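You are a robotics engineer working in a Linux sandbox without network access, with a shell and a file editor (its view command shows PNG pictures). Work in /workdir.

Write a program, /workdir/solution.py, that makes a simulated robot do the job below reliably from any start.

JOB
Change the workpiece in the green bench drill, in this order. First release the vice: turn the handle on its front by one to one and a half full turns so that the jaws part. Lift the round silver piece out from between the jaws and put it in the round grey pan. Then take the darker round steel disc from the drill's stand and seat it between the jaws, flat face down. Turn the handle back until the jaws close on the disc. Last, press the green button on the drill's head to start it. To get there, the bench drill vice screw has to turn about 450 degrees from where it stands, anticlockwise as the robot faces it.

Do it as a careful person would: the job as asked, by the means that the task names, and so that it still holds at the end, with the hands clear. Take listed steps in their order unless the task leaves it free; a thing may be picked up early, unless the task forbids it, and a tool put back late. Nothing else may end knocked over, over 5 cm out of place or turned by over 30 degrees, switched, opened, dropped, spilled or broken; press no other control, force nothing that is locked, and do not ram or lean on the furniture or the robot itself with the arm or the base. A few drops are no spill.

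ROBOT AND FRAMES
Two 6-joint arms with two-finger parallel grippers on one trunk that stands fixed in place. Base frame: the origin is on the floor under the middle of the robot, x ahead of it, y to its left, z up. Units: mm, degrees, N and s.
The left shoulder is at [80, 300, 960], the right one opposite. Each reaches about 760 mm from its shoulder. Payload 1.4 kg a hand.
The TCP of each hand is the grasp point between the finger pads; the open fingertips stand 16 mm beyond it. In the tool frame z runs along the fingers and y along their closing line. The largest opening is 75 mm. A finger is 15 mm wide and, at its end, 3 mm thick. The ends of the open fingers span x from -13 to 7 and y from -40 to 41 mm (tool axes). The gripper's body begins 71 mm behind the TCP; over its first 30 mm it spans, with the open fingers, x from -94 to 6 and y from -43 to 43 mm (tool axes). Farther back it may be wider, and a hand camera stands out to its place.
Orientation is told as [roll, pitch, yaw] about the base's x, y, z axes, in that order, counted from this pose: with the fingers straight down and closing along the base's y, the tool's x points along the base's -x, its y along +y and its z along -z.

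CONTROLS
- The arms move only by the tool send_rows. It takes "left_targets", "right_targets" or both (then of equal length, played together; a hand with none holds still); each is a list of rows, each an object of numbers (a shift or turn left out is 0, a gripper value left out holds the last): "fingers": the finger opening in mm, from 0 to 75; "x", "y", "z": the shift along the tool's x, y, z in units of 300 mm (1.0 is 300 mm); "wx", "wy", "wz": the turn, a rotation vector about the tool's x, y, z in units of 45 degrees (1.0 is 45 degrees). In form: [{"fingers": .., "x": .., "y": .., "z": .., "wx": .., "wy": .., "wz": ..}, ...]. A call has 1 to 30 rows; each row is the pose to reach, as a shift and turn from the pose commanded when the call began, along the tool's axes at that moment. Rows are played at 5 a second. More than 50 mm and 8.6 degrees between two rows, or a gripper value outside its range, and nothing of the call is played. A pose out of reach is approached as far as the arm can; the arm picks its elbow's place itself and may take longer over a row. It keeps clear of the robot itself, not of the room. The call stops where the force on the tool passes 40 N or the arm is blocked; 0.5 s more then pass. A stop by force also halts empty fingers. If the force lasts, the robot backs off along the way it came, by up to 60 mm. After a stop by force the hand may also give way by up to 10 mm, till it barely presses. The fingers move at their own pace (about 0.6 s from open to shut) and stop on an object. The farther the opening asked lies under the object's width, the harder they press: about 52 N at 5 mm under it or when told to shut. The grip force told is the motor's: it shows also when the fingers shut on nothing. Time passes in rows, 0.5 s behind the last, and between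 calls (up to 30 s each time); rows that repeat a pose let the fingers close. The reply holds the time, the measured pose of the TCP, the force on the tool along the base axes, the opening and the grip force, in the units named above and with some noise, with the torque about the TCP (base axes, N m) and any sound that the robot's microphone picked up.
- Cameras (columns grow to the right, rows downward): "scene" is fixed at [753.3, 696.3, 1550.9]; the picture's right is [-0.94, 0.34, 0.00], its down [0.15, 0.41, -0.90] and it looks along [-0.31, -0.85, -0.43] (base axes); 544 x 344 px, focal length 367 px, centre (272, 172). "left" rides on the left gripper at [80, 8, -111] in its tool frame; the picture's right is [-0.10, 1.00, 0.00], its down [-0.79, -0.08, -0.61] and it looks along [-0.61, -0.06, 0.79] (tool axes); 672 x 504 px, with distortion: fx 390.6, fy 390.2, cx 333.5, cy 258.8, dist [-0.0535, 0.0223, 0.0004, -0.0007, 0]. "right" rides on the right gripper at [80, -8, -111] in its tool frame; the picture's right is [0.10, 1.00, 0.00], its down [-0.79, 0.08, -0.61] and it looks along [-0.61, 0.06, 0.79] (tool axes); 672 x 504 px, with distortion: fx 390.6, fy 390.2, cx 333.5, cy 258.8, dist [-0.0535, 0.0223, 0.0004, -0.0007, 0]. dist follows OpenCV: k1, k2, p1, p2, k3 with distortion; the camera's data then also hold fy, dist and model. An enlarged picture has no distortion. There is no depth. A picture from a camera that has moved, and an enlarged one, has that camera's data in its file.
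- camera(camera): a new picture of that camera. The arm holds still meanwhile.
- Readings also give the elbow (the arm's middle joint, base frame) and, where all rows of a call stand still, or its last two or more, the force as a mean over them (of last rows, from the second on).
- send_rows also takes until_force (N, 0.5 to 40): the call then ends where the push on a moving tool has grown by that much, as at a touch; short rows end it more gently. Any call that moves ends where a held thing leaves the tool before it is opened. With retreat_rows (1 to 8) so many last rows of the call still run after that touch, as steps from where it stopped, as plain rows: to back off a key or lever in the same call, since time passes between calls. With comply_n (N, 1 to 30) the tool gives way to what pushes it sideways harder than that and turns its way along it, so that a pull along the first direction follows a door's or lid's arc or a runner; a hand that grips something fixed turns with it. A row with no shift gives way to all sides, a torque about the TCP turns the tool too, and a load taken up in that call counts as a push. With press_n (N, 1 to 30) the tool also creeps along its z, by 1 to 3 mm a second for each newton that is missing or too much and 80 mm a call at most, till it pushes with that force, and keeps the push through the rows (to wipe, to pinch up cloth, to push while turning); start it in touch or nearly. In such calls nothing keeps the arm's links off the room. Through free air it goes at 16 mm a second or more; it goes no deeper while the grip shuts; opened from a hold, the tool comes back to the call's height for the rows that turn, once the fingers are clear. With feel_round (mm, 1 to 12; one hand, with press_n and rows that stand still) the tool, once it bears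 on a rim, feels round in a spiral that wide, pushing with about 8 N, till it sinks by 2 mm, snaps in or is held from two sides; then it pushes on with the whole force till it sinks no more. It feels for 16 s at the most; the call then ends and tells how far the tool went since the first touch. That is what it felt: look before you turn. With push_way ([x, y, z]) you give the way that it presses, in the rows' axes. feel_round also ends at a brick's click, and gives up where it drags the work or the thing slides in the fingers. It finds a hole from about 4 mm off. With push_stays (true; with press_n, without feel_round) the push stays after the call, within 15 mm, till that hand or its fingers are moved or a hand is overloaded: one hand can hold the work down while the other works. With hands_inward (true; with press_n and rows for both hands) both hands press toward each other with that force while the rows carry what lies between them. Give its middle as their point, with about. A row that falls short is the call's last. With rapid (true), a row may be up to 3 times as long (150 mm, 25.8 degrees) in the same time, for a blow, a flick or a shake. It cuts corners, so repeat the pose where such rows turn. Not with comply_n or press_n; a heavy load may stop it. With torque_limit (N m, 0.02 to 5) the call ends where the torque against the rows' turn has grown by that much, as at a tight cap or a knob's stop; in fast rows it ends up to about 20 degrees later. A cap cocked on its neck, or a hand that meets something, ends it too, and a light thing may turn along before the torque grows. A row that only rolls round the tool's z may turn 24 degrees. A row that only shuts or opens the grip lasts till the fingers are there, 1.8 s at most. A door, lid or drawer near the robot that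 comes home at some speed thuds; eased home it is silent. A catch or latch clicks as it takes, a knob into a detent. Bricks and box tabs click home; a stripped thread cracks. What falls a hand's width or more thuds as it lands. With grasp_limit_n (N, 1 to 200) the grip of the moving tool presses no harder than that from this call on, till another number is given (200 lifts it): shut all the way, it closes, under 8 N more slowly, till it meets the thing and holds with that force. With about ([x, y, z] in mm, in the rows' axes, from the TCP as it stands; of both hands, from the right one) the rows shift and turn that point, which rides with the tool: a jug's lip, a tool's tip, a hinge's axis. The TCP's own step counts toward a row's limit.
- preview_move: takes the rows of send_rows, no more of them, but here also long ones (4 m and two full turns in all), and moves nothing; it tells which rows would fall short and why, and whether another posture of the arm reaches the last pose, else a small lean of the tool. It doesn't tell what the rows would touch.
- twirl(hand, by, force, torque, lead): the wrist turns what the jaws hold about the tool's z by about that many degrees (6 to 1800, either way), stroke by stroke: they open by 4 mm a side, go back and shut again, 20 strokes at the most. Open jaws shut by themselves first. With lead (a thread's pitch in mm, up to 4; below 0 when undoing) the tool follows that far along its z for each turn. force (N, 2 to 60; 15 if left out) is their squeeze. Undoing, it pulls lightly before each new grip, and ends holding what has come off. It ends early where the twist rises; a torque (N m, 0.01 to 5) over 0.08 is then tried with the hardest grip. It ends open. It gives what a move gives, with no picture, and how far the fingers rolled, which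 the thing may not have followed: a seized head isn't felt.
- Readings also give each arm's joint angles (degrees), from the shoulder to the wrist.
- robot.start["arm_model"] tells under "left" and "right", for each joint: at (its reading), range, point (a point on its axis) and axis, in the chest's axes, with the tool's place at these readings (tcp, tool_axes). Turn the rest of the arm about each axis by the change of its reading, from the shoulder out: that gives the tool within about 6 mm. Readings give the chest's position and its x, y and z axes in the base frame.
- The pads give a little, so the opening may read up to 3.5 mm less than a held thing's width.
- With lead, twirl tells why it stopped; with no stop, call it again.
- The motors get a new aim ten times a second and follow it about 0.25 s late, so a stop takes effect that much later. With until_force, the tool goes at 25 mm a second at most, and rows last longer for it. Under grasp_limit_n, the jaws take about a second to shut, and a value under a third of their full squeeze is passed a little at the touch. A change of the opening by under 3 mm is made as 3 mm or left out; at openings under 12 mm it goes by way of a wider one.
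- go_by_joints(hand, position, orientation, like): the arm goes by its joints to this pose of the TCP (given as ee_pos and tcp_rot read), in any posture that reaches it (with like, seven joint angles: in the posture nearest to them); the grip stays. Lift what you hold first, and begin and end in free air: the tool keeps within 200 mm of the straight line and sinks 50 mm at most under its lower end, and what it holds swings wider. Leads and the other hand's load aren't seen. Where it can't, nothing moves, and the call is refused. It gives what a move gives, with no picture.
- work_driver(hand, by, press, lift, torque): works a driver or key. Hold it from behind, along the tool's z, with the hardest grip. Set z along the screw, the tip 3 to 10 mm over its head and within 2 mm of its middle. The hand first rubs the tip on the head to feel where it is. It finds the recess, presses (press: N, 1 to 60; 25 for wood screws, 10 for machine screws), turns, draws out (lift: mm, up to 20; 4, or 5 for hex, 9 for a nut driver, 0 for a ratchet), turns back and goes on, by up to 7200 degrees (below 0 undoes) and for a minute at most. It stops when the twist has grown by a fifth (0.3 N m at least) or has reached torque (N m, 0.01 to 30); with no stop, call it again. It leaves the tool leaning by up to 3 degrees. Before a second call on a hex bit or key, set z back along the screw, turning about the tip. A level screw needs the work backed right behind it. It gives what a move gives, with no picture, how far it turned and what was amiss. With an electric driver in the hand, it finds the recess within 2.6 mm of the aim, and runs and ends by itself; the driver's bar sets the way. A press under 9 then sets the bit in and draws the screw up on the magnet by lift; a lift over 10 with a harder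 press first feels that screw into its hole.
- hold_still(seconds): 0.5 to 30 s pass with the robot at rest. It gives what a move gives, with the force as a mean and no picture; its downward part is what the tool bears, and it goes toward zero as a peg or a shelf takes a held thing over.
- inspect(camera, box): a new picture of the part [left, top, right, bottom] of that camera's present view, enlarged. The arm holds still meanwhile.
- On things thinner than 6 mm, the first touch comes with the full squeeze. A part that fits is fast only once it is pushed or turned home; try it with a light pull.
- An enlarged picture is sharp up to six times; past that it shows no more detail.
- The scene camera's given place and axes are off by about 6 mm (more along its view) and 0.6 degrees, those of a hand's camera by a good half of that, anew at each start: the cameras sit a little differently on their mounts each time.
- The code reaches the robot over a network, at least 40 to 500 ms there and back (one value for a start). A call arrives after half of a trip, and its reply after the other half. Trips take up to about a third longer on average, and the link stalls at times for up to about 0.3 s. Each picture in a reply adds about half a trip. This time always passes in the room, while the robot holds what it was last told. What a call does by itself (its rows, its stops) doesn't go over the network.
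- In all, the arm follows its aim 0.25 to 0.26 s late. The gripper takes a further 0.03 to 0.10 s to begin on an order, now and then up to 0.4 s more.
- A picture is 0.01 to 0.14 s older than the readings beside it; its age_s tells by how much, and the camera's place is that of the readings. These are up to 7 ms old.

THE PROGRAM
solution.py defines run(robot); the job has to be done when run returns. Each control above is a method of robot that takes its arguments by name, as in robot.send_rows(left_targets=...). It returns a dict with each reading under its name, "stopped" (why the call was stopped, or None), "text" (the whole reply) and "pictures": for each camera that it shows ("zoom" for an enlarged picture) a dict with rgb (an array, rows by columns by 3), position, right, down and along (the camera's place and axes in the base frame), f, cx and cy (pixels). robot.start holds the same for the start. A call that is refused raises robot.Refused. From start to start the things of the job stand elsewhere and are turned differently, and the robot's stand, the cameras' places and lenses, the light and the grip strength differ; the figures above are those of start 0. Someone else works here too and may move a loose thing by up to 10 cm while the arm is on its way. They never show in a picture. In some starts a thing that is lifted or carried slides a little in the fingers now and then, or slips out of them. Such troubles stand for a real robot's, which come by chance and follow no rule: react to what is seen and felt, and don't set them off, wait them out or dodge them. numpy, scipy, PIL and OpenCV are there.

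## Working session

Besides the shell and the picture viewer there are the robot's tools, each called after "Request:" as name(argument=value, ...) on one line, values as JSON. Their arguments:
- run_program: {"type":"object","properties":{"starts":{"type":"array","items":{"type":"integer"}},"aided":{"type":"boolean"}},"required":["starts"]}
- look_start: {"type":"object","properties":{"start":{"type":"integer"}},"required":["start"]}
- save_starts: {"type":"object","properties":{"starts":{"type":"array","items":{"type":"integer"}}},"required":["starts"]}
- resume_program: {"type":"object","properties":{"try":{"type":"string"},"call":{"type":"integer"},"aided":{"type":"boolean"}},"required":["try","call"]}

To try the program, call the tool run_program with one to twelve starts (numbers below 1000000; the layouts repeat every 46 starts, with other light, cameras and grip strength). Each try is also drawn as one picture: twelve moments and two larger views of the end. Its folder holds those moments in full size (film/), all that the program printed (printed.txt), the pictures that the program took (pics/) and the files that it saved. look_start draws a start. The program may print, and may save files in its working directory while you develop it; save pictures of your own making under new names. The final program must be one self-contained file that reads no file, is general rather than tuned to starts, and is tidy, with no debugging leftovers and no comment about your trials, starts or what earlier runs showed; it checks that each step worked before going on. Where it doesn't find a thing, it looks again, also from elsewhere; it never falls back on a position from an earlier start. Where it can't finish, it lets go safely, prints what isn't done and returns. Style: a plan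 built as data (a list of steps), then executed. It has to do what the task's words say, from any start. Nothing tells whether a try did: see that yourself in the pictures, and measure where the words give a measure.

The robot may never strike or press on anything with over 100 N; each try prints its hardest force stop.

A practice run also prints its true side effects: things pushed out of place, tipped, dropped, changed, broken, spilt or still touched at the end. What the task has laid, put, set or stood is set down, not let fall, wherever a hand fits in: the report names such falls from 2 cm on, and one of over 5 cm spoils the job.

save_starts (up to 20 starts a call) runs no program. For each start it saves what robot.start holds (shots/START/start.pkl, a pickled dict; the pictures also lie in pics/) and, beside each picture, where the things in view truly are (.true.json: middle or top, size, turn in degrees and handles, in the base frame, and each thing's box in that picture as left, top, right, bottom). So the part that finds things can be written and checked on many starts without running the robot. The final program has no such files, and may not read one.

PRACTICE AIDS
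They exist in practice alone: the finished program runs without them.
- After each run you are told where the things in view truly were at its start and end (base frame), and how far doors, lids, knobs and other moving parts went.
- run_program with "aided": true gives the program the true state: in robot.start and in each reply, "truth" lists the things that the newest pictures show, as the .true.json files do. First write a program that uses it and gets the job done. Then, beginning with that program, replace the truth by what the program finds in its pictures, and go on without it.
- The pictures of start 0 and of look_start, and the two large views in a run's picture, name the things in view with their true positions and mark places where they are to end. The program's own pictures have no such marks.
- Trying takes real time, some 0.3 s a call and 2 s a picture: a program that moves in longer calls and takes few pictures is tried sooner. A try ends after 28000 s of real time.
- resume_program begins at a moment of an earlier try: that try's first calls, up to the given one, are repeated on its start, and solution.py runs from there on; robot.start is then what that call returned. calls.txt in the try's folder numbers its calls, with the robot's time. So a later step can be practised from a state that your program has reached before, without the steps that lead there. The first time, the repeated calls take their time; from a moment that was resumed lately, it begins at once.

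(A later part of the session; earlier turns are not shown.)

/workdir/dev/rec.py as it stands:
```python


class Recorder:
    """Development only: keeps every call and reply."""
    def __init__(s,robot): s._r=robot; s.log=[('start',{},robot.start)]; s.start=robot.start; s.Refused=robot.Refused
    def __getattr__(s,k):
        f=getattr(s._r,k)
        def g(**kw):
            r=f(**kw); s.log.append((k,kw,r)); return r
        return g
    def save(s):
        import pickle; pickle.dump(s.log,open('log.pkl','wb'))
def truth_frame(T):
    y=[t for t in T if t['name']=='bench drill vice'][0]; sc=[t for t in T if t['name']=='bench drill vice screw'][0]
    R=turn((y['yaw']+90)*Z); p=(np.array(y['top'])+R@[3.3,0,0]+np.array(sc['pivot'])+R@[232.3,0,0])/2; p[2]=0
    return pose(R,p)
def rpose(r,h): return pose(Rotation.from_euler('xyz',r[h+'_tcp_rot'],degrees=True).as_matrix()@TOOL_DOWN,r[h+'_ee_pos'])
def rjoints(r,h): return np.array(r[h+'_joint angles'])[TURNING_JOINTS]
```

```bash
cd /workdir && ls && wc -l src/*.py && cat build.sh
```

```text
build.sh
dev
pics
runs
shots
solution.py
src
src_ctx2
src_ctx3
src_ctx4
src_ctx5
src_ctx6
src_ctx7
src_ctx8
start0
tools
v
   137 src/10_geometry.py
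   117 src/20_model.py
   336 src/30_vision.py
   179 src/40_arm.py
   211 src/50_control.py
   114 src/60_bench.py
   208 src/70_worker.py
   603 src/80_skills.py
    40 src/90_plan.py
  1945 total
#!/bin/bash
# ./build.sh -> final ; ./build.sh dev/eN.py -> traced development build
cd /workdir
if [ -z "$1" ]; then cat src/*.py > solution.py; else cat src/*.py dev/rec.py dev/trace.py $1 > solution.py; fi
python -c "import ast;ast.parse(open('solution.py').read())"
```

```bash
cd /workdir && cat src/80_skills.py
```

```text
# ---------------------------------------------------------------- the work

PEG = HUB + (-28, 0, CRANK_RADIUS)      # where the peg is thickest, with the crank upright
PEG_IN_HAND = np.array([-3.0, 0.0, 2.0])
FINGERTIP = np.array([(FINGER_EDGE, 0, FINGER_END), (-5.5, 0, FINGER_END)])
DIAMETER = 2 * PIECE_RADIUS
PLAY = 18.0                             # by how much the fingers open wider than what they take
OPEN_FOR_PEG, OPEN_FOR_PIECE = 42.0, DIAMETER + PLAY
ALL_SIDES = [(0, azimuth) for azimuth in range(-165, 181, 15)]
RIMS = {SEAT: JAW_TOP, PAN_FLOOR: STAND_TOP + 40}
# Grips on a standing piece: the fingers' tilt and the grip's drawback; for level ones also how far along the fingers
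# its axis is, for steep ones how high the tips are over its foot.
LEVEL_GRIPS = [(80, 0, 5), (75, 2, 5), (85, 4, 5), (70, 5, 5), (84, 7, 10), (88, 11, 11.5)]
STEEP_GRIPS = [(30, 0, 5), (15, 0, 5), (0, 0, 5), (42, 0, 5), (-20, 0, 5), (50, 1, 5), (56, 2, 5), (50, 2, 8), (56, 3, 11)]
# Pushes with the shut fingers: the angle from where they point toward their straight edge, and the length.
SHOVES = [(90, 40), (90, 70), (45, 40), (0, 40), (-30, 40)]
SKIM = 5                                # how much higher a piece is carried than it has to be lifted
SLIDE = 15                              # room left under a piece that may have slid down in the fingers
FAIR = 18                               # the merit of a transfer that is worth making
ROUGHLY, CLOSELY = (3.5, 3.5, 6.0), (1.5, 1.5, 2.5)


def peg_grip(angle, tilt, roll):
    """The tool's pose on the peg with the crank at an angle; roll is about the screw, counted like that angle."""
    axes = turn(-roll * X) @ tool_axes(0, tilt)
    return pose(axes, carry(crank_pose(angle), PEG) - axes @ PEG_IN_HAND)


def drawn_back(tool, distance):
    return tool @ shift(-distance * Z)


def at_height(tool, height):
    return shift((height - tool[2, 3]) * Z) @ tool


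def tip_height(tool):
    return carry(tool, FINGERTIP)[:, 2].min()


def with_tips_at(tool, height):
    return shift((height - tip_height(tool)) * Z) @ tool


def piece_grip(tilt, height, along):
    """The tool's pose in the frame of a standing piece, whose axis crosses the fingers so far along them."""
    axes = tool_axes(0, tilt)
    return with_tips_at(pose(axes, -axes @ (0.5, 0, along)), height)


def piece_grips(name, sites):
    """The grips [(drawback, pose)] that may serve at all of the sites. The less of the piece they hold, the worse."""
    top = PIECE_HEIGHT[name]
    steep = [(drawback + 2.5 * max(0, 15 + height - top), piece_grip(tilt, height, 8.5)) for tilt, drawback, height in STEEP_GRIPS]
    level = [(drawback, piece_grip(tilt, top - 11.5, along)) for tilt, drawback, along in LEVEL_GRIPS]
    return steep * ('jaws' not in sites) + level * (sites <= {'jaws', 'deck'})


def load_spheres(name, grip, lowest=2):
    """Spheres along both rims of a gripped piece, in the tool's frame."""
    rims = lathe((0, 0, 0), Z, [(lowest, 18), (PIECE_HEIGHT[name], 18)], 12)
    return np.c_[carry(inverse(grip), rims), np.full(len(rims), 2)]


def squared(name, azimuth, width, lying):
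    """A piece's pose at its place once fingers from an azimuth have closed on its rim or, if it lies, maybe on its faces."""
    return stance(name, azimuth + 90 * (width != DIAMETER)) if lying else pose(turn(azimuth * Z))


def way_in(grip, place, azimuth, back, up):
    """Tool poses that lead to a grip on a piece at a place: waiting, over the rim around it, and there."""
    floor, there = place[2], pose(turn(azimuth * Z), place) @ grip
    over = shift((RIMS.get(floor, floor) - floor + 11) * Z) @ there
    waiting = drawn_back(there, back)
    waiting[2, 3] = max(waiting[2, 3], over[2, 3]) + up
    return waiting, over, with_tips_at(there, JAW_TOP + 5) if floor == SEAT else there


def way_past(piece, tool):
    """Tool poses for leaning a held piece on the stand and leaving it: waiting, there, out from under it, and clear."""
    there = shift((STAND_TOP - carry(tool, piece.points)[:, 2].min()) * Z) @ tool
    out = shift(tool[:3, 2] * (-50, -50, 0)) @ there
    return shift(75 * Z) @ there, there, out, shift(75 * Z) @ out


def best(options):
    return max(options, default=None, key=lambda option: option[0])


def top_merit(options):
    return max((option[0] for option in options), default=-np.inf)


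class Worker(Cell):
    """The steps of the job."""

    def __init__(self, robot):
        super().__init__(robot)
        self.way_out, self.grip, self.sideways, self.fallen, self.fumbles = [], None, False, False, 0

    def back_out(self):
        way, self.way_out = self.way_out, []
        if way:
            self.active.glide(way, STEADY)

    def strokes(self, arm, by):
        """Options (merit, arm, tilt, roll, degrees) for turning the crank with one grip, by at most so much."""
        obstacles, hand = self.obstacles(arm, CRANK_PARTS | {'hub', 'neck'}, True), hand_spheres(OPEN_FOR_PEG, arm.camera)
        start, turns = self.bench.crank, np.linspace(0, by, int(abs(by) // 10) + 2)
        for tilt, roll in grid((85, 70, 55), np.arange(-100, 41, 20) * np.sign(by)):
            room = 30.0
            for number, degrees in enumerate(turns):
                grip = peg_grip(start + degrees, tilt, roll + degrees)
                postures = arm.postures([drawn_back(grip, 60), grip], spare=7)
                room = postures and min([room] + [obstacles.clearance(arm.spheres(joints, hand)) for joints in postures])
                if not postures or room < 8:
                    break
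                if number:
                    yield abs(degrees) / 4 + room / 3 + tilt / 15, arm, tilt, roll, degrees

    def crank_in_hand(self, arm):
        """The crank's angle as the hand on its peg tells it."""
        _, y, z = carry(arm.tool(), PEG_IN_HAND) - HUB
        return self.bench.crank + wrap(np.degrees(np.arctan2(y, z)) - self.bench.crank)

    def stroke(self, by):
        """Take the peg, turn the crank by as much of the angle as one grip allows, and let go. Tells if it stalled."""
        bench = self.bench
        arm, tilt, roll, degrees = self.choose((option for arm in self.arms for option in self.strokes(arm, np.clip(by, -200, 200))),
                                               'the handle is out of reach')
        planned, waiting = bench.crank, drawn_back(peg_grip(bench.crank, tilt, roll), 60)
        self.reach(arm, waiting, OPEN_FOR_PEG)
        if not bench.measure_crank(self.look(arm), 20):
            self.find_crank(90)
            self.reach(arm, waiting, OPEN_FOR_PEG)
            self.look(arm)
        if abs(bench.crank - planned) > 12:
            self.find_crank(90)
            raise Setback('the handle is not where it should be')
        start = bench.crank
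        grip = peg_grip(start, tilt, roll)
        arm.settle(drawn_back(grip, 55), ROUGHLY)
        self.way_out = [drawn_back(grip, 60)]
        arm.glide([grip], STEADY)
        arm.settle(grip, (2.0, 2.5, 2.5))
        if not 10 < arm.fingers(0.0) < 22:
            raise Setback('the fingers missed the handle')
        offset, stalled, self.way_out = self.crank_in_hand(arm) - start, False, []
        for part in np.array_split(np.linspace(0, degrees, int(abs(degrees) // 5) + 2)[1:], int(abs(degrees) // 30) + 1):
            arm.trace([peg_grip(start + step, tilt, roll + step) for step in part])
            bench.crank = self.crank_in_hand(arm) - offset
            stalled = abs(start + part[-1] - bench.crank) > 20
            if stalled:
                break
        self.leave_crank(arm)
        return stalled

    def leave_crank(self, arm):
        arm.relax()
        arm.fingers(OPEN_FOR_PEG)
        arm.glide([drawn_back(arm.tool(), 60)], STEADY)
        self.bench.measure_crank(self.look(arm), 40)

    def open_vice(self, least, most):
        """Turn the handle anticlockwise until it is between so many degrees from where it stood."""
        while self.bench.turned() < least:
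            if self.stroke((least + most) / 2 - self.bench.turned()):
                raise Setback('the handle does not turn')

    def close_vice(self):
        """Turn the handle clockwise until the jaws stop it, which has to be at the width of the disc."""
        while self.bench.gap() > DIAMETER - 2.5:
            if self.stroke(-200):
                break
        if abs(self.bench.gap() - DIAMETER) > 2:
            raise Setback('the jaws did not stop at the disc')

    def gauge(self, arm, name, opening):
        """A measure of the room that the arm has in a posture, aside from a piece. Fingertips need less of it."""
        obstacles, hand = self.obstacles(arm, {name}), hand_spheres(opening, arm.camera)

        def room(joints):
            spheres = arm.spheres(joints, hand)
            fine = spheres[:, 3] < 5
            return min(obstacles.clearance(spheres[~fine], 23) - 3, 3 * obstacles.clearance(spheres[fine], 6) + 3)
        return room

    def approaches(self, arm, name, grip, place, sides=ALL_SIDES, opening=OPEN_FOR_PIECE):
        """Options (merit, arm, place, (azimuth, back, up)) for reaching a piece at a place with a grip."""
        room, near, far = self.gauge(arm, name, opening), self.obstacles(arm, {name}), self.obstacles(arm, clutter=True)
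        load, (spare, least) = load_spheres(name, grip, 6), (1.5, -2) if arm.held else (4, 0)
        hand = np.r_[hand_spheres(opening, arm.camera), load]
        for drawback, azimuth in sides:
            _, over, there = way_in(grip, place, azimuth, 0, 0)
            postures = arm.postures([there, over], spare)
            inner = min(map(room, postures)) if postures else least
            for back, up in ((70, 4), (110, 4), (110, 35), (150, 20), (45, 45)) if inner > least else ():
                waiting = way_in(grip, place, azimuth, back, up)[0]
                outer = arm.postures(between(over, waiting, 25, 10), spare)
                if outer:
                    passage = min(min(room(joints), 3 * near.clearance(arm.spheres(joints, load)[:len(load)], 7)) for joints in outer)
                    aloft = far.clearance(arm.spheres(outer[-1], hand), 20)
                    seen = carry(arm.mount @ inverse(waiting), place + PIECE_HEIGHT[name] * Z)
                    framed = np.clip(30 + np.degrees(np.arctan2(seen[1], seen[2])), 0, 10)
                    if min(passage, aloft) > least:
                        leeway = min(map(arm.leeway, postures + outer))
                        merit = min(inner, passage, 2 * leeway) + aloft / 4 + min(leeway, 25) / 3 + framed - back / 60
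                        yield merit - drawback, arm, place, (azimuth, back, up)

    def placings(self, arm, name, grip, spots):
        for drawback, spot in spots:
            for merit, *rest in self.approaches(arm, name, grip, spot):
                yield merit - drawback, *rest

    def transfers(self, name, place, spots):
        """Options (merit, arm, grip, route) for taking a piece at a place so that it can be stood at one of the spots."""
        sites = {site_of(spot) for _, spot in spots} | {site_of(place)}
        for arm, (drawback, grip) in itertools.product(self.arms, piece_grips(name, sites)):
            take = best(self.approaches(arm, name, grip, place))
            put = take and best(self.placings(arm, name, grip, spots))
            if put:
                yield min(take[0], put[0]) + (take[0] + put[0]) / 10 - drawback, arm, grip, take[3]

    def open_spots(self, name):
        """Spots on the stand with room for a piece, around them and above: [(drawback, place)]."""
        things = Obstacles(self.bench.solids({name, 'stand'}))
        for spot in carry(STAND_POSE, grid(np.arange(-335, -100, 45), np.arange(-170, 171, 48), [STAND_TOP])):
            space = things.clearance(beads(spot + 20 * Z, spot + 150 * Z, 0, 5), 80)
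            if space > 45:
                yield (80 - space) / 4, spot

    def stages(self, name, candidates, spots, least=-np.inf):
        """Up to three of the candidate spots, from which a piece can be taken on to one of the given spots."""
        rated = ((drawback, stage, top_merit(self.transfers(name, stage, spots)))
                 for drawback, stage in sorted(candidates, key=lambda candidate: candidate[0]))
        return list(itertools.islice(((drawback + max(0, 35 - onward), stage) for drawback, stage, onward in rated if onward > least), 3))

    def shoves(self, arm, name, place):
        """Ways (drawback, from, to, end) of pushing a standing piece along with the edge or the tip of the shut fingers."""
        things = self.obstacles(arm, {name, 'stand', 'base'} if place[2] == BASE_TOP else {name, 'stand'})
        for azimuth, roll, (bearing, length) in itertools.product(range(-165, 181, 15), (90, -90), SHOVES):
            ahead, edge = turn(azimuth * Z) @ X, bearing == 90
            way = turn(bearing * np.cross(ahead, tool_axes(azimuth, 0, roll)[:, 0])) @ ahead
            start, end = place + 12 * edge * ahead + 7 * Z - (PIECE_RADIUS + 9) * way, place + length * way
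            inside = (abs(carry(inverse(STAND_POSE), end)[:2]) < STAND_HALF - 45).all()
            if inside and things.clearance(beads(place + 10 * way + 10 * Z, end + 10 * Z, PIECE_RADIUS, 4)) > 4:
                for axes in (tool_axes(azimuth, tilt, roll) for tilt in (30, 40, 50, 56, 62, 70)):
                    beside = pose(axes, start - axes @ (FINGERTIP.mean(0) + 6 * np.sign(bearing) * X))
                    yield 0 if edge else 10, beside, shift((length + 9) * way) @ beside, end

    def pushes(self, arm, name, place):
        """Options (merit, arm, poses, end) for getting a piece from a place to stand more in the open."""
        room, things = self.gauge(arm, name, 0.0), self.obstacles(arm, {name, 'stand', 'base'})
        for drawback, beside, pushed, end in self.shoves(arm, name, place):
            postures = arm.postures([beside], spare=4)
            if postures and room(postures[0]) > 0:
                poses = [drawn_back(beside, 120), beside, pushed, drawn_back(shift(8 * unit(beside[:3, 3] - pushed[:3, 3])) @ pushed, 120)]
                postures = arm.postures(poses[:1] + [step for pair in zip(poses, poses[1:]) for step in between(*pair, 25, 10)], 4)
                merit = postures and min(min(room(joints), 2 * arm.leeway(joints)) for joints in postures)
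                if postures and merit > 0:
                    yield merit - drawback + things.clearance(beads(end + 30 * Z, end + 150 * Z, 0, 5), 70) / 4, arm, poses, end

    def useful_pushes(self, name, spots, least):
        """The first of as few pushes as bring a piece to where it can be taken to one of the spots with more than some merit."""
        visited, frontier, found = [self.bench.places[name]], [(self.bench.places[name], None)], []
        while frontier and not found and len(visited) < 40:
            starts, frontier = frontier, []
            for place, earlier in starts:
                options = [option for arm in self.arms for option in self.pushes(arm, name, place)]
< truncated lines 272-330 >
...e + slid * down)
            fit = lock_on(sight.view, [held.moved(arm.mount @ shift(slid * down))], sight.blockers,
                          lambda solid: solid.name == held.name, spread, self.random, arm.mount @ centre)
            if -4 < slid + fit.values[:3] @ down < depth + 2:
                motions.append((fit.support - drawback, centre @ nudge(fit.values) @ shift(-held.centre)))
        self.grip = self.grip @ inverse(best(motions)[1])
        arm.held = PIECES[held.name].moved(inverse(self.grip))
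        return sight

    def passable(self, arm, corners, wary=False):
        """Tells if the tool, with what it holds, can go straight from each of the poses to the next; if wary, with more room."""
        poses = [step for pair in zip(corners, corners[1:]) for step in between(*pair, 12, 5)]
        postures = arm.postures(poses, spare=2)
        if not postures or min(map(arm.leeway, postures)) < 2:
            return False
        room, things = self.gauge(arm, None, arm.opening), self.obstacles(arm)
        load = arm.held and load_spheres(arm.held.name, self.grip)
        needed = min(9, room(postures[0]) - 1, max(1, room(postures[-1]) - 1))
        for number, joints in enumerate(postures):
            extra = wary * min(number, len(postures) - 1 - number)
            if arm.held and things.clearance(arm.spheres(joints, load)[:len(load)]) < min(7 + extra, 11):
                return False
            if room(joints) < min(needed + 2 * extra, 17):
                return False
        return True

    def detours(self, arm, start, end, top):
        """Ways for the laden tool that change height at some other place, where a fall would do clearly less harm; best first."""
        (low, high), foot = sorted((start, end), key=lambda tool: tool[2, 3]), inverse(self.grip)[:3, 3]
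        bottom = low[2, 3] + max(0, RIMS[PAN_FLOOR] + 14 - carry(low, foot)[2])
        things, hand = self.obstacles(arm), arm.hand()

        def harm(corners):
            feet = [carry(corner, foot) for corner in corners]
            return self.bench.hazards(np.concatenate([np.linspace(*pair, round(np.linalg.norm(pair[1] - pair[0]) / 10), False)
                                                      for pair in zip(feet, feet[1:])])).sum()

        ways, direct = [], harm([low, at_height(low, top), at_height(high, top)])
        for offset in grid(np.arange(-210, 211, 30), np.arange(-210, 211, 30), [0]):
            shaft = [shift(offset) @ at_height(low, height) for height in (bottom, top)]
            postures = arm.postures(shaft, spare=5)
            if postures and all(things.clearance(arm.spheres(joints, hand), 20) > 16 for joints in postures):
                corners = [low, at_height(low, bottom), *shaft, at_height(high, top), high]
                ways.append((harm(corners), corners if low is start else corners[::-1]))
        return [corners for risk, corners in sorted(ways, key=lambda way: way[0]) if risk < 0.8 * direct]

    def convey(self, arm, ends):
        """Carry the piece upright and no higher than need be to the first of the ends that can be reached so,
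        or else by any free way to the last. Tells to which."""
        self.active = arm
        for backing in (False, True):
            if backing:
                self.back_out()
            start = arm.chain(arm.goal)[0]
            for end in ends:
                top = max(start[2, 3], end[2, 3] + SKIM)
                direct = [start, at_height(start, top), at_height(end, top), end]
                detours = self.detours(arm, start, end, top) if abs(start[2, 3] - end[2, 3]) > 70 else []
                for corners in detours + [direct]:
                    if self.passable(arm, corners, corners is not direct):
                        self.way_out = []
                        for corner in corners:
                            if len(between(arm.chain(arm.goal)[0], corner, 1, 1)) > 1:
                                arm.glide([corner], LADEN)
                        return end
        self.reach(arm, ends[-1])
        return ends[-1]

    def put(self, arm, spots):
        """Stand the piece in the hand at one of the spots, and let go."""
        bench, name = self.bench, arm.held.name
        azimuth = angle_about(Z, X, (arm.tool() @ inverse(self.grip))[:3, 0])
        _, spot, route = self.choose(((merit - abs(wrap(route[0] - azimuth)) / 12, arm, spot, route)
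                                      for merit, _, spot, route in self.placings(arm, name, self.grip, spots)),
                                     f'the {name} cannot be put down')
        (waiting, over, _), site = way_in(self.grip, spot, *route), site_of(spot)
        if self.convey(arm, [shift(SLIDE * Z) @ waiting if site == 'pan' else over, waiting]) is not over:
            sight = self.examine(arm)
            if site == 'pan':
                pan = bench.places['pan']
                self.recognise(sight, 'pan')
                spot = spot + bench.places['pan'] - pan
            waiting, over, _ = way_in(self.grip, spot, *route)
            arm.settle(waiting, ROUGHLY)
            self.way_out = [waiting]
            self.steer(arm, over, STEADY)
        self.way_out = [over, waiting]
        self.examine(arm)
        there = pose(turn(route[0] * Z), spot) @ self.grip
        ready = shift(((JAW_TOP - SEAT) * (site == 'jaws') + 7) * Z) @ there
        arm.glide([ready], GENTLE)
        arm.settle(ready, (2.5, 2.5, 3.5))
        if site == 'jaws':
            self.look(arm)
            arm.settle(ready, (1.0, 2.5, 3.5))
        lowest = JAW_TOP if site == 'jaws' else tip_height(there)
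        arm.slide((lowest - 3 - tip_height(arm.tool())) * Z)
        arm.weight = 0.0
        arm.slide(-5 * Z)
        if tip_height(arm.tool()) > lowest + (5 if site == 'jaws' else 12):
            arm.weight = PIECE_WEIGHT[name]
            raise Setback(f'the {name} does not go down')
        arm.fingers(arm.opening + 3.3 if site == 'jaws' else OPEN_FOR_PIECE)
        arm.held, self.fallen = None, False
        bench.note(name, spot)
        self.back_out()

    def leanings(self, arm, name, grip):
        """Options (merit, arm, poses, spot) for leaning a piece on the open stand so that it settles on its face."""
        room, spots = self.gauge(arm, name, OPEN_FOR_PIECE), list(self.open_spots(name))
        piece = PIECES[name].moved(inverse(grip))
        for azimuth, tilt, roll in grid(np.arange(-165, 181, 15), (45, 52, 30, 10), (90, -90, 0, 45, -45, 135, -135)):
            axes = tool_axes(azimuth, tilt, roll)
            upright = abs(axes[2] @ grip[2, :3])
            for drawback, spot in spots if upright > 0.7 else ():
                poses = way_past(piece, pose(axes, spot - axes @ piece.centre))
                postures = arm.postures(poses, spare=5)
                merit = postures and min(min(room(joints), 2 * arm.leeway(joints)) for joints in postures)
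                if postures and merit > 0:
                    yield merit - drawback + 20 * upright, arm, poses, spot

    def rescues(self, name):
        """Options (merit, arm, grip, route, width) for taking a piece that lies, by its faces or by its rim."""
        place, heading = self.bench.places[name], self.bench.headings[name]
        ways = (PIECE_HEIGHT[name], 90), (DIAMETER, 0)
        for arm, (width, quarter), tilt in itertools.product(self.arms, ways, (0, 15, 30, 42, 52, 62, 75)):
            grip = piece_grip(tilt, 14, 9.0)
            sides = [(abs(skew) / 3, heading + quarter + half + skew) for half, skew in grid((0, 180), (0, -10, 10, -20, 20))]
            take = best(self.approaches(arm, name, grip, place, sides, width + PLAY))
            if take and any(self.leanings(arm, name, inverse(squared(name, 0, width, True)) @ grip)):
                yield take[0], arm, grip, take[3], width

    def lean(self, arm):
        """Lean the piece in the hand on the stand, and draw the fingers out so that it settles on its face."""
        name = arm.held.name
        _, (waiting, there, out, clear), spot = self.choose(self.leanings(arm, name, self.grip), f'the {name} cannot be put down')
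        self.convey(arm, [waiting])
        self.look(arm)
        self.way_out = [waiting]
        ready = shift((SLIDE + 10) * Z) @ there
        arm.glide([ready], STEADY)
        arm.settle(ready, ROUGHLY)
        arm.weight = 0.0
        arm.slide(-(SLIDE + 11) * Z)
        if tip_height(arm.tool()) > tip_height(there) + 6:
            arm.relax()
        arm.fingers(arm.opening + 14)
        arm.held = None
        self.bench.note(name, spot)
        arm.glide([out], GENTLE)
        self.way_out = [clear]
        self.back_out()

    def advance(self, name, site):
        """Make one move that brings a piece nearer to a site. Tells if there was one."""
        bench = self.bench
        place, lying, spots = bench.places[name], bench.headings[name] is not None, bench.spots(site)
        options = list(self.rescues(name) if lying else self.transfers(name, place, spots))
        if not options and not lying:
            spots = self.stages(name, bench.spots('deck'), spots)
            options = list(self.transfers(name, place, spots))
        pushes = []
        if site_of(place) == 'stand' and not lying and top_merit(options) < FAIR:
            others = [(drawback + np.linalg.norm(spot - place) / 30, spot) for drawback, spot in self.open_spots(name)]
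            spots = spots + self.stages(name, others, spots, FAIR + 5)
            options = list(self.transfers(name, place, spots))
            if top_merit(options) < FAIR:
                pushes = self.useful_pushes(name, spots, top_merit(options) + 5 - 3 * self.setbacks)
        if pushes:
            self.push(name, *self.choose(pushes))
        elif options:
            arm, *grasp = self.choose(options)
            self.pick(arm, name, *grasp)
            if lying:
                self.lean(arm)
            else:
                self.put(arm, spots)
        return bool(pushes or options)

    def bring(self, name, site):
        """Bring a piece to a site. The jaws are reached with a level hand and the stand with a steep one,
        so on the way the piece is stood on the vice's back and taken anew.
        One that has fallen into the pan is, if the fingers fit in, lifted and set down properly."""
        bench = self.bench
        for arm in self.arms:
            if arm.held:
                self.put_somewhere(arm, site)
        for _ in range(8):
            if name not in bench.places or site == 'pan' and site_of(bench.places[name]) == 'deck':
                self.locate('pan')
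            self.locate(name)
            arrived = site_of(bench.places[name]) == site
            if arrived and bench.headings[name] is None and (site == 'jaws' or not self.fallen):
                return
            if arrived and self.setbacks > 4 or not self.advance(name, site):
                if arrived:
                    return
                raise Setback(f'the {name} is out of reach')
        raise Setback(f'the {name} does not stay where it is put')

    def put_somewhere(self, arm, site):
        """Put the piece in the hand down: at a site, else on the vice's back, or if that keeps failing on the open stand."""
        self.fumbles += 1
        if not self.sideways and self.fumbles < 3:
            if site == 'pan':
                self.locate('pan')
            for spots in map(self.bench.spots, (site, 'deck')):
                if any(self.placings(arm, arm.held.name, self.grip, spots)):
                    return self.put(arm, spots)
        self.lean(arm)

    def presses(self, arm):
        """Options (merit, arm, tool) with the shut fingertips on the start button."""
        obstacles, hand = self.obstacles(arm), hand_spheres(0.0, arm.camera)
        for azimuth, tilt, roll in grid((0, -15, 15, -30, 30), (90, 100, 110, 120), (0, -45, 45)):
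            axes = tool_axes(azimuth, tilt, roll)
            tool = pose(axes, BUTTON - axes @ FINGERTIP.mean(0))
            postures = arm.postures([shift(along * X) @ tool for along in (-75, -15, 6)], spare=2)
            room = postures and obstacles.clearance(arm.spheres(postures[1], hand))
            if postures and room > 8:
                lamp = carry(inverse(shift(-75 * X) @ tool), lathe(LAMP, X, [(0, 12)], 8))
                hidden = np.mean(cast(hand_solids(0.0), arm.camera, unit(lamp - arm.camera))[0] >= 0)
                yield min(room, 12) + min(arm.leeway(postures[2]), 36) / 2 + 60 * axes[0, 2] - abs(roll) / 20 - 60 * hidden, arm, tool

    def running(self, sight):
        """Tells if the pilot lamp on the drill's head shines."""
        pixels = sight.view.project(carry(sight.to_camera, lathe(LAMP, X, [(0, 1.0), (0, 2.5), (0, 4.0)], 8)))
        return np.mean(sample(sight.view.rgb, pixels[None]).min(2) > 170) > 0.3

    def press_start(self):
        """Press the green button until it clicks, and see that the lamp is on."""
        arm, tool = self.choose((option for arm in self.arms for option in self.presses(arm)), 'the start button is out of reach')
        waiting = shift(-75 * X) @ tool
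        self.reach(arm, waiting, 0.0)
        if self.running(self.look(arm)):
            return
        arm.settle(waiting, ROUGHLY)
        self.way_out = [waiting]
        arm.glide([shift(-14 * X) @ tool], STEADY)
        self.look(arm)
        arm.settle(shift(-8 * X) @ tool, (3.0, 2.0, 2.5))
        arm.glide([shift(2 * X) @ tool], GENTLE)
        for force in range(2, 32, 2):
            astray = np.abs(arm.tool()[:3, 3] - tool[:3, 3]).max() > 11
            if astray or 'click' in str(arm.reply.get('heard')):
                break
            arm.follow([arm.goal], push=force * X)
        self.back_out()
        if not self.running(self.look(arm)):
            raise Setback('the drill has not started')

    def recover(self):
        """After a setback: let go of anything but a piece that is safely held, and get back into the open."""
        arm = self.active
        if arm is None:
            return
        arm.send([{}])
        if arm.held and arm.opening < (15 if self.sideways else 30):
            arm.held, arm.weight, self.fallen, self.lost_at = None, 0.0, True, arm.tool()[:3, 3]
            away = shift(6 * Z) @ drawn_back(arm.tool(), 60)
            self.way_out = self.way_out or [away] * self.passable(arm, [arm.tool(), away])
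        if not arm.held and np.linalg.norm(carry(arm.tool(), PEG_IN_HAND) - HUB) < 65:
            self.way_out = []
            self.leave_crank(arm)
        elif not arm.held and self.way_out and arm.opening < OPEN_FOR_PIECE - 3 and arm.tool()[2, 3] < BUTTON[2] - 100:
            arm.fingers(OPEN_FOR_PIECE)
        self.back_out()

    def give_up(self):
        """Put down what the hand holds, and draw the arms back."""
        for arm in self.arms:
            if arm.held:
                self.put_somewhere(arm, 'deck')
        self.rest()
```

```bash
cd /workdir && sed -n 268,335p src/80_skills.py
```

```text
        while frontier and not found and len(visited) < 40:
            starts, frontier = frontier, []
            for place, earlier in starts:
                options = [option for arm in self.arms for option in self.pushes(arm, name, place)]
                for merit, arm, poses, end in sorted(options, key=lambda option: -option[0]):
                    if np.linalg.norm(visited - end, axis=1).min() > 20:
                        first, onward = earlier or (merit, arm, poses, end), top_merit(self.transfers(name, end, spots))
                        visited.append(end)
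                        frontier.append((end, first))
                        if onward > least:
                            found.append((min(merit, first[0]) + min(onward, 2 * FAIR), *first[1:]))
        return found

    def push(self, name, arm, poses, end):
        """Push a piece that cannot be gripped well as it is, so that it stands at the end."""
        place = self.bench.places[name]
        self.reach(arm, poses[0], 0.0)
        self.recognise(self.look(arm), name)
        waiting, beside, pushed, clear = (shift(self.bench.places[name] - place) @ tool for tool in poses)
        arm.settle(waiting, ROUGHLY)
        self.way_out = [waiting]
        arm.glide([drawn_back(beside, 30)], STEADY)
        arm.settle(drawn_back(beside, 30), (2.0, 2.0, 3.5))
        arm.glide([beside], STEADY)
        arm.settle(beside, (2.5, 2.5, 2.5))
        arm.glide([pushed], GENTLE)
        self.bench.places[name] = self.bench.places[name] + end - place
        self.way_out = [clear @ shift(120 * Z), clear]
        self.back_out()

    def pick(self, arm, name, grip, route, width=DIAMETER):
        """Take a piece where it has a width, and lift it clear."""
        bench = self.bench
        self.reach(arm, way_in(grip, bench.places[name], *route)[0], width + PLAY)
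        self.recognise(self.look(arm), name)
        waiting, over, there = way_in(grip, bench.places[name], *route)
        arm.settle(waiting, ROUGHLY)
        self.way_out = [over, waiting]
        self.steer(arm, over, STEADY)
        self.look(arm)
        arm.settle(over, (2.0, 2.0, 6.0))
        arm.glide([there], STEADY)
        arm.settle(there, CLOSELY)
        if site_of(bench.places[name]) == 'jaws':
            arm.slide((JAW_TOP - 9 - tip_height(arm.tool())) * Z)
        self.sideways, self.fumbles = bench.headings[name] is not None, 0
        if not -5 < arm.fingers(0.0) - width < 3 + 4 * self.sideways:
            raise Setback(f'the fingers missed the {name}')
        piece = inverse(arm.tool()) @ shift(bench.places.pop(name)) @ squared(name, route[0], width, self.sideways)
        self.grip = inverse(shift(-carry(piece, PIECES[name].centre) * Y) @ piece)
        arm.held, arm.weight = PIECES[name].moved(inverse(self.grip)), PIECE_WEIGHT[name]
        arm.glide([shift(SKIM * Z) @ over], GENTLE)
        arm.settle(shift(SKIM * Z) @ over, (4.0, 4.0, 5.0))
        self.way_out = [waiting]

    def examine(self, arm):
        """Look, and see if the piece has slid down in the fingers, by a little or nearly out of them."""
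        sight, held, down = self.look(arm), arm.held, -arm.tool()[2, :3]
        sliding, depth = np.r_[3.5 * down, 0, 0, 0], (FINGERTIP @ down).max() - (held.points @ down).min()
        spread = np.diag(np.square([0.9, 0.7, 0.9, 0.7, 2.0, 0.7])) + np.outer(sliding, sliding)
        motions = [(0.2, np.eye(4))]
        for drawback, slid in ((0, 0), (0.03, max(0, depth - 6))):
            centre = shift(held.centre + slid * down)
            fit = lock_on(sight.view, [held.moved(arm.mount @ shift(slid * down))], sight.blockers,
                          lambda solid: solid.name == held.name, spread, self.random, arm.mount @ centre)
            if -4 < slid + fit.values[:3] @ down < depth + 2:
                motions.append((fit.support - drawback, centre @ nudge(fit.values) @ shift(-held.centre)))
        self.grip = self.grip @ inverse(best(motions)[1])
```

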